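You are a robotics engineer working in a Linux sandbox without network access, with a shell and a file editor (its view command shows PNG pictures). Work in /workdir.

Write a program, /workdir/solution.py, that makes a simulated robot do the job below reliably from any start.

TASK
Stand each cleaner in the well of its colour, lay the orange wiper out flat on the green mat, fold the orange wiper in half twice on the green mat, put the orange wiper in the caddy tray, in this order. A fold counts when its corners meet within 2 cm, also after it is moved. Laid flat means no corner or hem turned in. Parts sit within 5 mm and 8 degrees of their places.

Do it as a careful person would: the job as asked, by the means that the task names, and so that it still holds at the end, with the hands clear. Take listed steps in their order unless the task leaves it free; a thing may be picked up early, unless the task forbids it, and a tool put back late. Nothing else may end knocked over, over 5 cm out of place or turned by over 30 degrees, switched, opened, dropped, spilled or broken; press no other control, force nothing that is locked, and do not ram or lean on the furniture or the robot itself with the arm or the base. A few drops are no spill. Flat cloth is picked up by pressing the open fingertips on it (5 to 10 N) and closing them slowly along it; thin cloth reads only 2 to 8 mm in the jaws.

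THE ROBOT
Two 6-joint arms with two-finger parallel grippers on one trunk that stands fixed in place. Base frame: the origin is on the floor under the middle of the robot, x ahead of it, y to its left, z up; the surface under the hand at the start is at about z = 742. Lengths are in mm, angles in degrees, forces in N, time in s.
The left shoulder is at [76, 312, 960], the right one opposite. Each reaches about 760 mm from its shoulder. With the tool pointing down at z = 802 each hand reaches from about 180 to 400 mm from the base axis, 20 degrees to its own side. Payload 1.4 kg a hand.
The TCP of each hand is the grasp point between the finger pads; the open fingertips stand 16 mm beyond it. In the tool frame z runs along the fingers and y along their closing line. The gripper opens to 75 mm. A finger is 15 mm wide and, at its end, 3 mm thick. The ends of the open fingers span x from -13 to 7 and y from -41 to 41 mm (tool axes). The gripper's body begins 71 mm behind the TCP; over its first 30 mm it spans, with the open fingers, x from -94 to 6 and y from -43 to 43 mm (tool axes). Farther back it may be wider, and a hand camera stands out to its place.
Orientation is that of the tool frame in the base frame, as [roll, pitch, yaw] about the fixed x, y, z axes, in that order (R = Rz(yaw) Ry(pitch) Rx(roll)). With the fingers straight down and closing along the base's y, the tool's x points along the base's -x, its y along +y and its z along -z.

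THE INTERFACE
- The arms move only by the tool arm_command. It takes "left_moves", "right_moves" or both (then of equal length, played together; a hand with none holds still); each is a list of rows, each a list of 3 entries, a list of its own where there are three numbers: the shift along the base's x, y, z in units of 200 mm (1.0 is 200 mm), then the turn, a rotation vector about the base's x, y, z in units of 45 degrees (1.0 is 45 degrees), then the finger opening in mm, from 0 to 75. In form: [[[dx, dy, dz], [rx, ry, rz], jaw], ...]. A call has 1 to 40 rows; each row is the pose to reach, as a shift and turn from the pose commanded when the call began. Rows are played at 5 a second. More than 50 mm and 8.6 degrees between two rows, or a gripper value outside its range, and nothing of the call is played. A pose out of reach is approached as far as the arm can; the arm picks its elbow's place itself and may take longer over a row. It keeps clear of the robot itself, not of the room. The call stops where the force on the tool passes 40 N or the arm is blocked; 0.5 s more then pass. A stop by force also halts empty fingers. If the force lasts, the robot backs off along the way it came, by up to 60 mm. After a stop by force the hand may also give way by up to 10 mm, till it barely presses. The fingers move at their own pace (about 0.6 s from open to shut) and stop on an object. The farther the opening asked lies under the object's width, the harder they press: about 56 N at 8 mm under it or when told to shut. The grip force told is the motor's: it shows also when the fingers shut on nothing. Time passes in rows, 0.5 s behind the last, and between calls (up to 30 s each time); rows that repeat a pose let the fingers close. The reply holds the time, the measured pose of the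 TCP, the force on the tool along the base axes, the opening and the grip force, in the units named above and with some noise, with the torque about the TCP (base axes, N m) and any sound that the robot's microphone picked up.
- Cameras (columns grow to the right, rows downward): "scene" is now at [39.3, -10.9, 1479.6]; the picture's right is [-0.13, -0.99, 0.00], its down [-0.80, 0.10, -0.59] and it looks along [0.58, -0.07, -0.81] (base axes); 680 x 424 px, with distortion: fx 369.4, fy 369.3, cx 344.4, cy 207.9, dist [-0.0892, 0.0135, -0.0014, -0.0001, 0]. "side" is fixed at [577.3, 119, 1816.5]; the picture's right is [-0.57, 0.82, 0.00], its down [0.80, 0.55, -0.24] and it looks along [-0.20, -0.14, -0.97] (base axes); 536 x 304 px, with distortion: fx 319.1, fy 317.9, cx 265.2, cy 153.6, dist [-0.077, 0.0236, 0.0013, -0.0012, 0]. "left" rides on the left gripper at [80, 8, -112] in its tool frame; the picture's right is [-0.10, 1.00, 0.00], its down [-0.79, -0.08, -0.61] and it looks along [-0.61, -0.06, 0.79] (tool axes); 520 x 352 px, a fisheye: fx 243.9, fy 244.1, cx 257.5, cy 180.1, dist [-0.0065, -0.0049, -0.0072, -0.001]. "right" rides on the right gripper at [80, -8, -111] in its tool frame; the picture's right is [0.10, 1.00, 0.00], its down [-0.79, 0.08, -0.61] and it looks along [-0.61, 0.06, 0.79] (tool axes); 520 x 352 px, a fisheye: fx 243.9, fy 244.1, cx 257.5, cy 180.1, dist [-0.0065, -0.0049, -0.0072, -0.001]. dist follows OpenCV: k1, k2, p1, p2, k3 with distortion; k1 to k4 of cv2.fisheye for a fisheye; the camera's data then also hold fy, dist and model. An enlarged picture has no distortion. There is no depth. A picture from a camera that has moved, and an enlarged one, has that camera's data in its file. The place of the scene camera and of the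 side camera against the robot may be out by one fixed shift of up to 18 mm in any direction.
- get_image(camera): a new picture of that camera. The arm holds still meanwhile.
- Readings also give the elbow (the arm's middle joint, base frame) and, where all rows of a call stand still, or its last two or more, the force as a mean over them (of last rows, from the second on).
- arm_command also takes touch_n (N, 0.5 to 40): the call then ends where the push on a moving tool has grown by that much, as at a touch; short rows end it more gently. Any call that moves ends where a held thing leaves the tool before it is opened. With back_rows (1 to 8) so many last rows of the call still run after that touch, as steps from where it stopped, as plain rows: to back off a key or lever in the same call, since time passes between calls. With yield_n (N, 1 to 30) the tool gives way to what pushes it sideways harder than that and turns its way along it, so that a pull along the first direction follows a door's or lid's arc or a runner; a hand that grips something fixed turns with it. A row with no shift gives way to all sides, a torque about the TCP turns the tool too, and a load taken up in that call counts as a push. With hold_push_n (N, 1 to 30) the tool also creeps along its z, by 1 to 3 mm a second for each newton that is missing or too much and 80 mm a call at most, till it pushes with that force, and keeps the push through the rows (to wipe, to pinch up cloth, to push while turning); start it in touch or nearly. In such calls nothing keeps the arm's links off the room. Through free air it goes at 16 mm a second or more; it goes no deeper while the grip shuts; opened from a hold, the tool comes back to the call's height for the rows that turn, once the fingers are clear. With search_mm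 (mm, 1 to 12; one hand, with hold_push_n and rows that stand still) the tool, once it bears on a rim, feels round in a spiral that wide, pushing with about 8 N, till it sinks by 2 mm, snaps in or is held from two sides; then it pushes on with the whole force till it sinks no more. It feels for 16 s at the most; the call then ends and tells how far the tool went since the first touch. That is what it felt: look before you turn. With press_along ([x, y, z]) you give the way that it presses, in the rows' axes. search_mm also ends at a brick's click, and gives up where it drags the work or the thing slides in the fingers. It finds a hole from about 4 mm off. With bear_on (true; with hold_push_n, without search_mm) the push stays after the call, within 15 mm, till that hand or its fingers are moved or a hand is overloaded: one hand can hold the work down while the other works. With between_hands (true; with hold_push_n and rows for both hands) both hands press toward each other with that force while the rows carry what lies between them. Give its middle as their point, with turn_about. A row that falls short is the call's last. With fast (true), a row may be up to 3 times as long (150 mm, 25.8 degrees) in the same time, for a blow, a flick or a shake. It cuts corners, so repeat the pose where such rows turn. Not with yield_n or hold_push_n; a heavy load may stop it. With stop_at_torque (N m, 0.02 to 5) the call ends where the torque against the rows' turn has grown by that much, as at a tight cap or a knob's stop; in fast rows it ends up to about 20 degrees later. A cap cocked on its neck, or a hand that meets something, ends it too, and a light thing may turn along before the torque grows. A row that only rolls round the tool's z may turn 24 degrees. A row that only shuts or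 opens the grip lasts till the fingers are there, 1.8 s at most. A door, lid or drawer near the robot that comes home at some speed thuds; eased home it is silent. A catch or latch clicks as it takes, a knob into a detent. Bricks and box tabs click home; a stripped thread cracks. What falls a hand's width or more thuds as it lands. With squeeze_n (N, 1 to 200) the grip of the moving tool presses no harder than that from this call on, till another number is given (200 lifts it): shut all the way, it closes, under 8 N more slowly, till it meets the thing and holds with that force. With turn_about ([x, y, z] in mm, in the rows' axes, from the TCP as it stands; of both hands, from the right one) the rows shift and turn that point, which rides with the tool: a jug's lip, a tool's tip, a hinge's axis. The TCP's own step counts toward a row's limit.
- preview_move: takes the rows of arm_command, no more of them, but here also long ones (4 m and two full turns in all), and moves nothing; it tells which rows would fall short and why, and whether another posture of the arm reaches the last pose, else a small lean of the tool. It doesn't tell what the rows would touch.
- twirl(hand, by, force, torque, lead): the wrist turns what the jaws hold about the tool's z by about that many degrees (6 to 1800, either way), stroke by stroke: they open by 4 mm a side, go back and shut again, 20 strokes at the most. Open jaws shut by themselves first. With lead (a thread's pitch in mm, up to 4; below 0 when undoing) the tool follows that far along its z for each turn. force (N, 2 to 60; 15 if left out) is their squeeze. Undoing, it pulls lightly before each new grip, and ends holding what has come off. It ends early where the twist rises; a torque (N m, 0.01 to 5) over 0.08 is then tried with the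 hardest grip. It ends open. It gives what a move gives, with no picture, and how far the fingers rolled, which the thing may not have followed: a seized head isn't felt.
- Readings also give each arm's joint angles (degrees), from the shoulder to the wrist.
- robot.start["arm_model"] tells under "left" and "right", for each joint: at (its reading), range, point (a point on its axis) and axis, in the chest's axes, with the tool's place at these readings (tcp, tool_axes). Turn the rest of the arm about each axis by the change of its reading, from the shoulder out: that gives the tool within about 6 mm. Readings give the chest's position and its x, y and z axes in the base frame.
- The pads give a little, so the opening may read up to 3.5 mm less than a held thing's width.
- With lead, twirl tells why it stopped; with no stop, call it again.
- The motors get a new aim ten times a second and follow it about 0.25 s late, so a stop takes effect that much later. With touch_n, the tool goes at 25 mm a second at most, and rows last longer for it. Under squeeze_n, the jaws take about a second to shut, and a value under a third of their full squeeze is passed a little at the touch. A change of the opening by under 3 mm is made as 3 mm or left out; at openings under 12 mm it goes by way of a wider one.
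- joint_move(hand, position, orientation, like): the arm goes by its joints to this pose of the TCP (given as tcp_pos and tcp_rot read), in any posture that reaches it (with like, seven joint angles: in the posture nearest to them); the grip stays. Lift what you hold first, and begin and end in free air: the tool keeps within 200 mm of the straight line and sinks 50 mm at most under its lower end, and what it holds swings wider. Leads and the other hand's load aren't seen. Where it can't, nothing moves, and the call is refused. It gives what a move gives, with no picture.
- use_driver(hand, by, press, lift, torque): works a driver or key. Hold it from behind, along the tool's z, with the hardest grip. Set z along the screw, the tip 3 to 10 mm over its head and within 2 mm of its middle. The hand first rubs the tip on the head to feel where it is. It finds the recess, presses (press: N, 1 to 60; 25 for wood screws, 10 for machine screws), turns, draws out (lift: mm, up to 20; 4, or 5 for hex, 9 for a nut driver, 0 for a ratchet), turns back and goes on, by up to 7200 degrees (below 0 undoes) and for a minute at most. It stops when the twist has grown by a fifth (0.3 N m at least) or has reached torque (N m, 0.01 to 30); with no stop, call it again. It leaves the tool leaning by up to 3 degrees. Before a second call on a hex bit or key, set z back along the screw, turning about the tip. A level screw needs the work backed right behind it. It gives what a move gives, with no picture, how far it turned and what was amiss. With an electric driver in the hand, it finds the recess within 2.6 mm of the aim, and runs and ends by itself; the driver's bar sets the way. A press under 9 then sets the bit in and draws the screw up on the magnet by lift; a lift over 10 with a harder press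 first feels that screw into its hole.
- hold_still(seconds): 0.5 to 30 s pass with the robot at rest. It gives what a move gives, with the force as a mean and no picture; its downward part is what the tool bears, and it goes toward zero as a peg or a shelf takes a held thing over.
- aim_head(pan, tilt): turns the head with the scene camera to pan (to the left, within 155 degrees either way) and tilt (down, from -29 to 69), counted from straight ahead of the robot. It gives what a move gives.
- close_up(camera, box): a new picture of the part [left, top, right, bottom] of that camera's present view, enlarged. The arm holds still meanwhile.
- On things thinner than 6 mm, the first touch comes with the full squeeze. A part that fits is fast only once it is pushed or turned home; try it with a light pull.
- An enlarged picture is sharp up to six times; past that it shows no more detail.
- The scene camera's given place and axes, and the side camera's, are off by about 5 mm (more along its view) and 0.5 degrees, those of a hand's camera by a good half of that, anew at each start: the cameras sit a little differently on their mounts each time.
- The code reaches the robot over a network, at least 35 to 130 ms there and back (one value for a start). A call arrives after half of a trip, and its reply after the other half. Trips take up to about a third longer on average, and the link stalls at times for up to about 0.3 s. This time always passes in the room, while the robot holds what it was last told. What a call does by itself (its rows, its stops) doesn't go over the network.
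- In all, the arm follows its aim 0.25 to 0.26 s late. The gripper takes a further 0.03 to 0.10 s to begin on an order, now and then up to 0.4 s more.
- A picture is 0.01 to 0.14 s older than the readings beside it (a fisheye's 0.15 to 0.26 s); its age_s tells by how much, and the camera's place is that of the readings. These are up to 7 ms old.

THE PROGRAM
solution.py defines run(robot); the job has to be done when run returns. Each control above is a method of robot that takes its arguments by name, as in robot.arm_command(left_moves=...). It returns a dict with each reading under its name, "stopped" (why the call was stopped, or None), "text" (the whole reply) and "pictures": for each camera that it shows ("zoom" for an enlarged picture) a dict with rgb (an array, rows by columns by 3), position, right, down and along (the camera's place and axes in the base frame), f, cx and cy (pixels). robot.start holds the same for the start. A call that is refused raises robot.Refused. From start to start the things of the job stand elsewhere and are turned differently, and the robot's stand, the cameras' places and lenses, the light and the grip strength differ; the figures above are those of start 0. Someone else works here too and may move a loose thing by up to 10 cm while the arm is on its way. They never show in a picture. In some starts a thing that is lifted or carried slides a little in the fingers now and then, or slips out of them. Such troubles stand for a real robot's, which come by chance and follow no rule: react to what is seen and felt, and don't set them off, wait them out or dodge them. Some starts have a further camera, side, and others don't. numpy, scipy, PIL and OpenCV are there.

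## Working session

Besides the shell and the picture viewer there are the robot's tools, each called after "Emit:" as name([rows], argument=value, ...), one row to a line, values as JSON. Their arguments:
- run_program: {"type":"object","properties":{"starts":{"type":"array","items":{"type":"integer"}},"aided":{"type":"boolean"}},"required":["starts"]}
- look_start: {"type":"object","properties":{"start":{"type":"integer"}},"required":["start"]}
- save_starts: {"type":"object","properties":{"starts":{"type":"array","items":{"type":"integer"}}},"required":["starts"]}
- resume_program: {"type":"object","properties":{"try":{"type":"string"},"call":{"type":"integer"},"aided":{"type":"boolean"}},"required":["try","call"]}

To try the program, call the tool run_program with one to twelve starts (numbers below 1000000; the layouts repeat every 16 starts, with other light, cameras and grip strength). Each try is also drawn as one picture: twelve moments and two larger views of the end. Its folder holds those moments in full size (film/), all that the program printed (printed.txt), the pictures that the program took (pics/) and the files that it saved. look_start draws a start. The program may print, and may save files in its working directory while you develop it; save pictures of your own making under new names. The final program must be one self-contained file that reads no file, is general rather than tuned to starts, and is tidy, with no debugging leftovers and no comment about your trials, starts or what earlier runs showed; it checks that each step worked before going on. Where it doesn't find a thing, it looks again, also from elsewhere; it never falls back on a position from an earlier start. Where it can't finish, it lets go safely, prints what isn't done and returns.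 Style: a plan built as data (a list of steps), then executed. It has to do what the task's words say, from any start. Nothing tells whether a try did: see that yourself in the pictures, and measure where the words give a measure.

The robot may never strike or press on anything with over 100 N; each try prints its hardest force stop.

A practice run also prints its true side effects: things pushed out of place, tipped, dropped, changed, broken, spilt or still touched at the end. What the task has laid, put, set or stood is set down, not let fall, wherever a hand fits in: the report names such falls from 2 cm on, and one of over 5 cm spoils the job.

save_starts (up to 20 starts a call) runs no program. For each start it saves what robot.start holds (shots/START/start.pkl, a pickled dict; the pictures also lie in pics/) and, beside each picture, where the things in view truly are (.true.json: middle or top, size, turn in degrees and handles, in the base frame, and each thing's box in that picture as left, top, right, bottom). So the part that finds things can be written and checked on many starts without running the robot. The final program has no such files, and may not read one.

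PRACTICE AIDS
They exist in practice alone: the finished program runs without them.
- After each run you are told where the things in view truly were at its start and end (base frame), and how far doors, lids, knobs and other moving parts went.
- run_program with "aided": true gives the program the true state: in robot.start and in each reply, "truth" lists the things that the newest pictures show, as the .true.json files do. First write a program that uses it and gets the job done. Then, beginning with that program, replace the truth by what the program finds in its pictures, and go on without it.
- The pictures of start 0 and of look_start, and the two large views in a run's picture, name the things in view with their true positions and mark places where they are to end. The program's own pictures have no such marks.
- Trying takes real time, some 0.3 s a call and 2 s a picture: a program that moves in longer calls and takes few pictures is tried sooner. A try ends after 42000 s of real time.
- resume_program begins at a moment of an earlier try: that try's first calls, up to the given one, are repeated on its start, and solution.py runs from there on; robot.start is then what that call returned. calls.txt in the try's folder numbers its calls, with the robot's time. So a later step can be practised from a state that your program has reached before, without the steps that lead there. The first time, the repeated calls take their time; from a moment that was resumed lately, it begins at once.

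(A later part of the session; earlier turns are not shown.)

```bash
cd /workdir && wc -l src/*.py dev/*.py | tail -60 && cat src/10_geometry.py src/20_rig.py
```

```text
    44 dev/expC.py
    36 dev/expD.py
    31 dev/expE.py
    12 dev/expF.py
   101 dev/expG.py
    17 dev/expH.py
    18 dev/expI.py
    52 dev/expJ.py
    65 dev/expK.py
   105 dev/expL.py
    27 dev/expM.py
    79 dev/expN.py
    17 dev/expO.py
    28 dev/expP.py
    59 dev/expQ.py
     6 dev/expR.py
    14 dev/expS.py
    27 dev/expT.py
     5 dev/expU.py
     5 dev/expV.py
     6 dev/expW.py
     5 dev/expX.py
    40 dev/expY.py
    14 dev/f1.py
    22 dev/f2.py
    21 dev/fake.py
     8 dev/fc.py
    11 dev/flatcheck.py
    18 dev/flatness.py
    23 dev/fold1.py
    24 dev/footcheck.py
    17 dev/footscan.py
    20 dev/g3.py
    19 dev/gm.py
    13 dev/hq.py
    18 dev/lag.py
    89 dev/lib0.py
    34 dev/matsize.py
    12 dev/ov.py
    11 dev/over.py
    17 dev/pairs.py
    14 dev/picks.py
    12 dev/pinches.py
    20 dev/plancheck.py
    44 dev/poseerr.py
    12 dev/prof.py
    25 dev/pushes.py
    19 dev/pv.py
    22 dev/r_.py
    12 dev/seq.py
    41 dev/setup.py
  1838 dev/sol.py
    13 dev/st.py
     8 dev/st2.py
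    29 dev/strip.py
    13 dev/surveycheck.py
    21 dev/top.py
    10 dev/trials.py
    19 dev/zz.py
  5757 total
"""Stand four cleaners in their wells, then spread, fold and stow a wiper.

Lengths are in mm and angles in degrees. Places are given in a frame that is
the robot's base frame as the scene camera sees it, levelled on the green mat.
"""
import contextlib
import functools
import itertools
from collections import namedtuple

import cv2
import numpy as np
from scipy import ndimage, optimize
from scipy.spatial import KDTree
from scipy.spatial.transform import Rotation

HANDS = ("left", "right")
OTHER = {"left": "right", "right": "left"}
SIDE = {"left": 1.0, "right": -1.0}
UP = np.array([0.0, 0.0, 1.0])

MAT_Z, MAT_SIZE = 742.0, 381.0
TABLE_Z = 740.0
WIPER_SIZE = 296.0
FINGERTIP = np.array([0.0, 0.0, 14.0])

Pose = namedtuple("Pose", "pos rot")


class Trouble(Exception):
    """A step did not work out."""


# ---------------------------------------------------------------- geometry

def vec(*parts):
    return np.hstack(parts).astype(float)


def length(v):
    return np.linalg.norm(v, axis=-1)


def unit(v):
    return v / np.maximum(length(v), 1e-9)[..., None]


def heading(v):
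    return np.degrees(np.arctan2(v[..., 1], v[..., 0]))


def toward(angle):
    angle = np.radians(angle)
    return np.stack([np.cos(angle), np.sin(angle)], axis=-1)


def leftward(v):
    return np.stack([-v[..., 1], v[..., 0]], axis=-1)


def wrap(angle, period=360.0):
    return (angle + period / 2) % period - period / 2


def at_height(xy, z):
    xy = np.asarray(xy, float)[..., :2]
    return np.concatenate([xy, np.broadcast_to(z, xy.shape[:-1])[..., None]], axis=-1)


def turn(rotvec):
    shape = np.shape(rotvec)[:-1] + (3, 3)
    return Rotation.from_rotvec(np.reshape(rotvec, (-1, 3)), degrees=True).as_matrix().reshape(shape)


def turn_between(start, end):
    return Rotation.from_matrix(end @ start.T).as_rotvec(degrees=True)


def tool(azimuth, lean):
    """Tool axes with a level closing line and the fingers leaning toward azimuth."""
    angles = np.stack(np.broadcast_arrays(azimuth, np.negative(lean)), axis=-1)
    return Rotation.from_euler("ZY", angles, degrees=True).as_matrix() * [-1.0, 1.0, -1.0]


def azimuth_of(pose):
    return heading(-leftward(pose.rot[:2, 1]))


def lean_of(pose):
    return np.degrees(np.arcsin(-pose.rot[2, 0]))


def tip_pose(point, rot):
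    """The pose that puts the fingertips at a point."""
    return Pose(point - rot @ FINGERTIP, rot)


def tip_of(pose):
    return pose.pos + pose.rot @ FINGERTIP


def stacked(poses):
    return Pose(*map(np.array, zip(*poses)))


def shifted(pose, shift):
    return Pose(pose.pos + shift, pose.rot)


def between(start, end, share):
    return Pose(start.pos + share * (end.pos - start.pos),
                turn(share * turn_between(start.rot, end.rot)) @ start.rot)


# --------------------------------------------------------- arm and gripper

class Arm:
    """The joints of one arm, and how far the hand truly lies from its readings."""

    LIMITS = np.array([[-110.0, -60, 26, -88, -70, -118], [110, 118, 170, 88, 70, 118]])
    WRIST, MOTOR = vec(44.0, 0.0, 166.3), 42.0  # from the wrist to the TCP; the radius of the wrist's motor
    SAG = vec(0, 0.065, 0.1, 0.25, 0.7, 0)  # degrees for each N m that a joint bears
    # The errors are: six joint zeros, shift and tilt of the base, turn and shift of the camera.
    USUAL_ERRORS = vec(0, -0.6, 0.3, np.zeros(6), 0.1, -0.7, np.zeros(6))
    ERROR_SPREAD = vec(0.5, 0.5, 0.5, 1.3, 1.5, 3, 5, 5, 5, 0.2, 0.3, 0.3, 0.3, 0.3, 2.8, 2.8, 2.8)

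    def __init__(self, hand):
        self.base = vec(60, 300 * SIDE[hand], 960)
        self.errors = self.USUAL_ERRORS

    def lower(self, by):
        """Take note that the hand is truly lower than was thought."""
        self.errors = self.errors - by * np.eye(len(self.errors))[8]

    def bearing(self, point):
        return heading(point[..., :2] - self.base[:2])

    def angles(self, pose):
        """Joint angles, from the base to the wrist, for one pose or an array of them."""
        upper_arm, forearm = 264.0, np.hypot(245.0, 60.0)
        wrist = pose.pos - pose.rot @ self.WRIST - self.base
        swing = heading(wrist)
        hand = turn(-np.multiply.outer(swing, UP)) @ pose.rot * [-1, 1, -1]
        pitch = np.arctan2(hand[..., 0, 2], hand[..., 2, 2])
        out = length(wrist[..., :2]) - 20.0 + 74.0 * np.sin(pitch)
        rise = wrist[..., 2] + 74.0 * np.cos(pitch)
        bend = np.arccos(np.clip((out ** 2 + rise ** 2 - upper_arm ** 2 - forearm ** 2)
                                 / (2 * upper_arm * forearm), -1, 1))
        shoulder = np.arctan2(out, rise) - np.arctan2(forearm * np.sin(bend), upper_arm + forearm * np.cos(bend))
        elbow = bend + np.arctan2(60.0, 245.0)
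        return np.degrees(np.stack([np.radians(swing), shoulder, elbow, pitch + np.pi - shoulder - elbow,
                                    -np.arcsin(np.clip(hand[..., 1, 2], -1, 1)),
                                    np.arctan2(hand[..., 1, 0], hand[..., 1, 1])], axis=-1))

    def links(self, angles):
        """Axis and place of each joint, and the pose of the tool."""
        axes, places, place, rot = [], [], self.base, np.eye(3)
        chain = ((2, (20, 0, 0)), (1, (0, 0, 264)), (1, (-60, 0, 245)),
                 (1, (0, 0, -74)), (0, (0, 0, 0)), (2, (-44, 0, -166.3)))
        for angle, (axis, link) in zip(angles - [0, 0, 0, 180, 0, 0], chain):
            axes.append(rot[:, axis])
            places.append(place)
            rot = rot @ turn(angle * np.eye(3)[axis])
            place = place + rot @ link
        return np.array(axes), np.array(places), Pose(place, rot * [-1, 1, -1])

    def slack(self, angles):
        """How far the joints stand from their readings."""
        axes, places, pose = self.links(angles)
        centres = np.vstack([(places[1:4] + places[2:5]) / 2,
                             places[4] + [[0, 0, 30], [15, 0, 90]] @ pose.rot.T])
        moments = np.cross(centres - places[:, None], -0.00981 * UP) * vec(1.2, 1.0, 0.4, 0.4, 0.7)[:, None]
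        return self.errors[:6] + self.SAG * np.triu(np.einsum("jmk,jk->jm", moments, axes), -1).sum(axis=1)

    def true(self, read):
        angles, tilt = self.angles(read), turn(vec(self.errors[9:11], 0))
        pose = self.links(angles + self.slack(angles))[2]
        return Pose(self.base + self.errors[6:9] + tilt @ (pose.pos - self.base), tilt @ pose.rot)

    def true_angles(self, pose):
        tilt = turn(vec(self.errors[9:11], 0))
        return self.angles(Pose(self.base + (pose.pos - self.base - self.errors[6:9]) @ tilt, tilt.T @ pose.rot))

    def told(self, pose):
        """What the arm has to read for the hand to be truly at this pose."""
        angles = self.true_angles(pose)
        return self.links(angles - self.slack(angles))[2]

    def room(self, pose):
        """Degrees left to the nearest joint limit; below 0 if out of reach."""
        angles = self.true_angles(pose) - self.errors[:6]
        return np.minimum(angles - self.LIMITS[0], self.LIMITS[1] - angles).min(axis=-1)

    def motor(self, pose):
        """The middle of the motor that stands out from the wrist, for one pose or an array of them."""
        wrist = pose.pos - pose.rot @ self.WRIST
        return wrist + 70 * unit(np.cross(pose.rot[..., 2], at_height(leftward(wrist[..., :2] - self.base[:2]), 0)))

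    def limbs(self, pose):
        """The upper arm, the forearm and the wrist, as obstacles to the other hand."""
        joints, motor = self.links(self.true_angles(pose))[1], self.motor(pose)
        return [Link(joints[1], joints[2], 60.0), Link(joints[2], joints[3], 55.0),
                Link(joints[3], motor, self.MOTOR), Link(joints[4], motor, self.MOTOR)]

    def clearance(self, pose, points, obstacles):
        """The least distance from points of the tool, and from the wrist's motor, to the obstacles."""
        motor = self.motor(pose)
        return np.min([clearance(pose, points, obstacles)]
                      + [thing.distance(motor) - self.MOTOR for thing in obstacles if not isinstance(thing, Wall)], axis=0)

    def camera(self, read, mount):
        """The true pose of a camera that is said to sit at mount in the tool frame."""
        pose = self.true(read)
        return Pose(pose.pos + pose.rot @ (mount.pos + self.errors[14:]),
                    pose.rot @ turn(self.errors[11:14]) @ mount.rot)

    def swing_to(self, start, end, draw):
        """Poses on the way that turns all joints evenly, with the hand drawn in on the way by draw."""
        first, last = self.angles(start), self.angles(end)
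        poses = []
        for share in np.linspace(0, 1, 21)[1:-1]:
            pose = self.links(first + (last - first) * share)[2]
            poses.append(shifted(pose, vec(-draw * np.sin(np.pi * share) * toward(self.bearing(pose.pos)), 0)))
        return poses + [end]


def gripper_points(opening):
    """Points on the surface of the hand, in the tool frame."""
    points = []
    for z, back, thick in ((15, -8, 3), (5, -13, 4), (-5, -21, 7), (-16, -30, 10), (-28, -41, 15),
                           (-39, -55, 22), (-48, -72, 29), (-55, -95, 31), (-70, -95, 31)):
        for x in np.linspace(back, 7, 2 + int(-back / 14)):
            points += [(x, side * (opening / 2 + out), z)
                       for side in (-1, 1) for out in np.linspace(0, thick, 2 + thick // 16)]
    points += itertools.product(np.linspace(-94, 6, 8), np.linspace(-46, 46, 7), (-64, -88))
    for z in (-105, -125, -145, -170, -200, -240):
        points += [(*(vec(-44, 0) + 32 * toward(angle)), z) for angle in range(0, 360, 30)]
    points += itertools.product(range(0, 70, 16), (-9, 9), [-126])
    points += itertools.product((75, 106), (-22, 0, 22), (-108, -141))
    return np.array(points, float)


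class Post(namedtuple("Post", "centre radius top")):
    """An upright cylinder that stands on the table."""

    def distance(self, points):
        flat = np.sqrt((points[..., 0] - self.centre[0]) ** 2 + (points[..., 1] - self.centre[1]) ** 2)
        return outside(flat - self.radius, points[..., 2] - self.top)


class Block(namedtuple("Block", "centre yaw half bottom top")):
    """An upright box."""

    def distance(self, points):
        (cos, sin), x, y = toward(self.yaw), points[..., 0] - self.centre[0], points[..., 1] - self.centre[1]
        flat = outside(abs(x * cos + y * sin) - self.half[0], abs(y * cos - x * sin) - self.half[1])
        return outside(flat, np.maximum(points[..., 2] - self.top, self.bottom - points[..., 2]))


class Wall(namedtuple("Wall", "point normal")):
    """An upright plane; the free side is the one that the normal points to."""

    def distance(self, points):
        return (points[..., :2] - self.point) @ self.normal


class Link(namedtuple("Link", "start end radius")):
    """A rod with round ends."""

    def distance(self, points):
        along = self.end - self.start
        share = np.clip((points - self.start) @ along / (along @ along), 0, 1)
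        return length(points - self.start - share[..., None] * along) - self.radius


class Cloud(KDTree):
    """A thing that is known by points on its surface."""

    def distance(self, points):
        return self.query(points, distance_upper_bound=90)[0].clip(max=90) - 8


def walls_between(tips):
    """For each hand, a wall half way to the other hand's fingertips, if that hand is at work too."""
    return {hand: [Wall((tip + tips[OTHER[hand]])[:2] / 2, unit((tip - tips[OTHER[hand]])[:2]))]
            if len(tips) > 1 else [] for hand, tip in tips.items()}


def outside(a, b):
    return np.sqrt(np.maximum(a, 0) ** 2 + np.maximum(b, 0) ** 2) + np.minimum(np.maximum(a, b), 0)


def placed(pose, points):
    """Where points of the tool are, for one pose or an array of them."""
    return points @ np.swapaxes(pose.rot, -1, -2) + pose.pos[..., None, :]


def clearance(pose, points, obstacles):
    """The least distance from points of the tool to the obstacles, for one pose or an array of them."""
    cloud = placed(pose, points)
    return np.min([thing.distance(cloud).min(axis=-1) for thing in obstacles], axis=0)


ROBOT_BODY = {"shelf": Block(vec(0, 0), 0.0, (173.0, 410.0), 800.0, 868.0),
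              "left shoulder": Post(vec(60, 300), 76.0, 1030.0), "right shoulder": Post(vec(60, -300), 76.0, 1030.0)}
TABLE = Block(vec(0, 0), 0.0, (2000.0, 2000.0), 0.0, MAT_Z)


# ------------------------------------------------------- cameras and motion

class Picture:
    """A picture together with the place and lens of its camera."""

    def __init__(self, data):
        self.rgb = data["rgb"]
        self.pos = np.array(data["position"], float)
        axes = np.array([data["right"], data["down"], data["along"]], float).T
        self.rot = Rotation.from_matrix(axes).as_matrix()
        self.lens = np.array([[data["f"], 0, data["cx"]], [0, data.get("fy", data["f"]), data["cy"]], [0, 0, 1.0]])
        self.dist = np.array(data["dist"], float) if "dist" in data else np.zeros(5)
        self.fisheye = data.get("model") == "fisheye"
        self.size = vec(self.rgb.shape[1], self.rgb.shape[0])

    def pixels(self, points):
        x, y, z = np.moveaxis((np.asarray(points, float) - self.pos) @ self.rot, -1, 0)
        if self.fisheye:
            off = np.maximum(np.hypot(x, y), 1e-9)
            angle = np.minimum(np.arctan2(off, z), 1.3)
            scale = angle * np.polyval(vec(self.dist[::-1], 1), angle ** 2) / off
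            x, y = x * scale, y * scale
        else:
            k1, k2, p1, p2, k3 = self.dist
            x, y = x / np.maximum(z, 1e-3), y / np.maximum(z, 1e-3)
            r2 = x * x + y * y
            scale = np.polyval([k3, k2, k1, 1], np.minimum(r2, 2.5))
            x, y = (x * scale + 2 * p1 * x * y + p2 * (r2 + 2 * x * x),
                    y * scale + 2 * p2 * x * y + p1 * (r2 + 2 * y * y))
        return np.stack([x, y], axis=-1) * self.lens.diagonal()[:2] + self.lens[:2, 2]

    def rays(self, pixels):
        pixels = np.asarray(pixels, float)
        flat = pixels.reshape(-1, 1, 2)
        if not len(flat):
            return np.zeros((0, 3))
        if self.fisheye:
            plane = cv2.fisheye.undistortPoints(flat, self.lens, self.dist)
        else:
            plane = cv2.undistortPointsIter(flat, self.lens, self.dist, None, None, (3, 20, 1e-6))
        return unit(at_height(plane.reshape(pixels.shape), 1.0)) @ self.rot.T

    def places(self, pixels, z):
        """Where the rays through these pixels come down to height z."""
        return strike(self.pos, self.rays(pixels), z)

    def inside(self, pixels, margin=0):
        return np.all((pixels >= margin) & (pixels <= self.size - 1 - margin), axis=-1)


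def strike(origin, rays, z):
    return origin[:2] + rays[..., :2] * ((z - origin[2]) / np.minimum(rays[..., 2], -1e-3))[..., None]


def sample(image, pixels):
    """Interpolated values of an image at any array of pixel places."""
    if image.ndim == 3:
        return np.stack([sample(image[..., k], pixels) for k in range(image.shape[2])], axis=-1)
    return ndimage.map_coordinates(image, [pixels[..., 1], pixels[..., 0]], np.float32, order=1, mode="nearest")


class Rig:
    """The robot, with the corrections found for its arms and its scene camera."""

    def __init__(self, robot):
        self.robot = robot
        self.state = dict(robot.start)
        self.arms = {hand: Arm(hand) for hand in HANDS}
        self.jaw = {hand: min(75.0, self.width(hand)) for hand in HANDS}
        self.scene_error = Pose(np.zeros(3), np.eye(3))
        self.lenses = dict(robot.start["pictures"])
        self.mounts = {hand: self.mount(hand, Picture(self.lenses[hand])) for hand in HANDS}

    def call(self, control, **arguments):
        try:
            reply = getattr(self.robot, control)(**arguments)
        except self.robot.Refused as refusal:
            raise Trouble(f"{control} was refused: {refusal}") from None
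        self.state.update(reply)
        return reply

    def reading(self, hand):
        return Pose(vec(self.state[hand + "_tcp_pos"]),
                    Rotation.from_euler("xyz", self.state[hand + "_tcp_rot"], degrees=True).as_matrix())

    def pose(self, hand):
        return self.arms[hand].true(self.reading(hand))

    def tip(self, hand):
        return tip_of(self.pose(hand))

    def width(self, hand):
        return self.state[hand + "_width"]

    def mount(self, hand, picture):
        read = self.reading(hand)
        return Pose((picture.pos - read.pos) @ read.rot, read.rot.T @ picture.rot)

    def placed(self, camera, data):
        picture = Picture(data)
        if camera == "scene":
            picture.pos, picture.rot = picture.pos + self.scene_error.pos, self.scene_error.rot @ picture.rot
        else:
            picture.pos, picture.rot = self.arms[camera].camera(self.reading(camera), self.mount(camera, picture))
        return picture

    def look(self, camera):
        self.lenses[camera] = self.call("get_image", camera=camera)["pictures"][camera]
        return self.placed(camera, self.lenses[camera])

    def view(self, camera):
        """The geometry of a camera's whole view as it is now, without a new picture."""
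        picture = self.placed(camera, self.lenses[camera])
        if camera != "scene":
            picture.pos, picture.rot = self.arms[camera].camera(self.reading(camera), self.mounts[camera])
        return picture

    def look_at(self, camera, points):
        """An enlarged picture that takes in these points."""
        view = self.view(camera)
        pixels = np.clip(view.pixels(points).reshape(-1, 2), 0, view.size)
        middle = (pixels.min(axis=0) + pixels.max(axis=0)) / 2
        half = np.minimum(np.maximum(np.ptp(pixels, axis=0) / 2 + 2, view.size / 12), view.size / 2)
        middle = np.clip(middle, half, view.size - half)
        box = [int(edge) for edge in vec(middle - half, middle + half)]
        return self.placed(camera, self.call("close_up", camera=camera, box=box)["pictures"]["zoom"])

    def wait(self, seconds):
        self.call("hold_still", seconds=seconds)

    def play(self, tracks, jaws=None, **options):
        """Play one reading a row for each hand in tracks; tell why the motion stopped, if it did."""
        count = len(next(iter(tracks.values())))
        openings = {hand: np.broadcast_to((jaws or {}).get(hand, self.jaw[hand]), count) for hand in tracks}
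        origins, done = {hand: self.reading(hand) for hand in tracks}, 0
        while done < count:
            rows = {hand: np.array([[(pose.pos - origins[hand].pos) / 200, turn_between(origins[hand].rot, pose.rot) / 45]
                                    for pose in track[done:done + 40]]) for hand, track in tracks.items()}
            # A call holds 40 rows at most, and its turn is kept well under half a circle.
            take = min(np.argmax(np.append(length(part[:, 1]) > 2.2, True)) for part in rows.values())
            stopped = self.call("arm_command", **options, **{
                hand + "_moves": [row.tolist() + [float(jaw)] for row, jaw in zip(part[:take], openings[hand][done:])]
                for hand, part in rows.items()})["stopped"]
            done += take
            origins = {hand: track[done - 1] for hand, track in tracks.items()}
            self.jaw.update({hand: float(openings[hand][done - 1]) for hand in tracks})
            if stopped:
                return stopped
            for hand, goal in origins.items():
                if "hold_push_n" not in options and length(self.reading(hand).pos - goal.pos) > 38:
                    return f"the {hand} hand fell short"
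        return None

    def try_move(self, routes, step=44.0, jaws=None, **options):
        """Lead the hands through their waypoints together, at up to step mm a row; tell why they stopped early."""
        routes = {hand: [self.reading(hand)] + [self.arms[hand].told(pose) for pose in
                                                (route if isinstance(route, list) else [route])]
                  for hand, route in routes.items()}
        legs = np.max([[max(length(b.pos - a.pos) / step, length(turn_between(a.rot, b.rot)) / 7.4, 1e-3)
                        for a, b in zip(route, route[1:])] for route in routes.values()], axis=0)
        ends = np.cumsum(vec(0, legs))
        pace = np.ones(int(np.ceil(ends[-1])) + (1 if ends[-1] > 2 else 0))
        pace[[0, -1]] = 0.5 if ends[-1] > 2 else 1.0
        marks = np.interp(np.cumsum(pace) / pace.sum() * ends[-1], ends, np.arange(len(ends)))
        leg = np.minimum(marks.astype(int), len(legs) - 1)
        tracks = {hand: [between(route[k], route[k + 1], mark - k) for k, mark in zip(leg, marks)]
                  for hand, route in routes.items()}
        return self.play(tracks, jaws, **options)

    def move(self, routes, step=44.0, jaws=None, **options):
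        stopped = self.try_move(routes, step, jaws, **options)
        if stopped:
            raise Trouble(f"a move ended early: {stopped}")

    def nudge(self, hand, pose):
        """Make a short move and let the hand come to rest."""
        start, goal = self.reading(hand), self.arms[hand].told(pose)
        count = 1 + int(max(length(goal.pos - start.pos) / 8, length(turn_between(start.rot, goal.rot)) / 4))
        stopped = self.play({hand: [between(start, goal, (k + 1) / count) for k in range(count)] + [goal]})
        if stopped:
            raise Trouble(f"a move ended early: {stopped}")

    def settle(self, poses, within=1.5):
        """Correct the hands till they rest at these poses."""
        for _ in range(4):
            if max(length(tip_of(pose) - self.tip(hand)) for hand, pose in poses.items()) < within:
                return
            self.move(poses, step=15)

    def stand(self, jaws, **options):
        """Play rows that stand still; jaws holds each hand's openings, one a row."""
        return self.play({hand: [self.reading(hand)] * len(row) for hand, row in jaws.items()}, jaws, **options)
```

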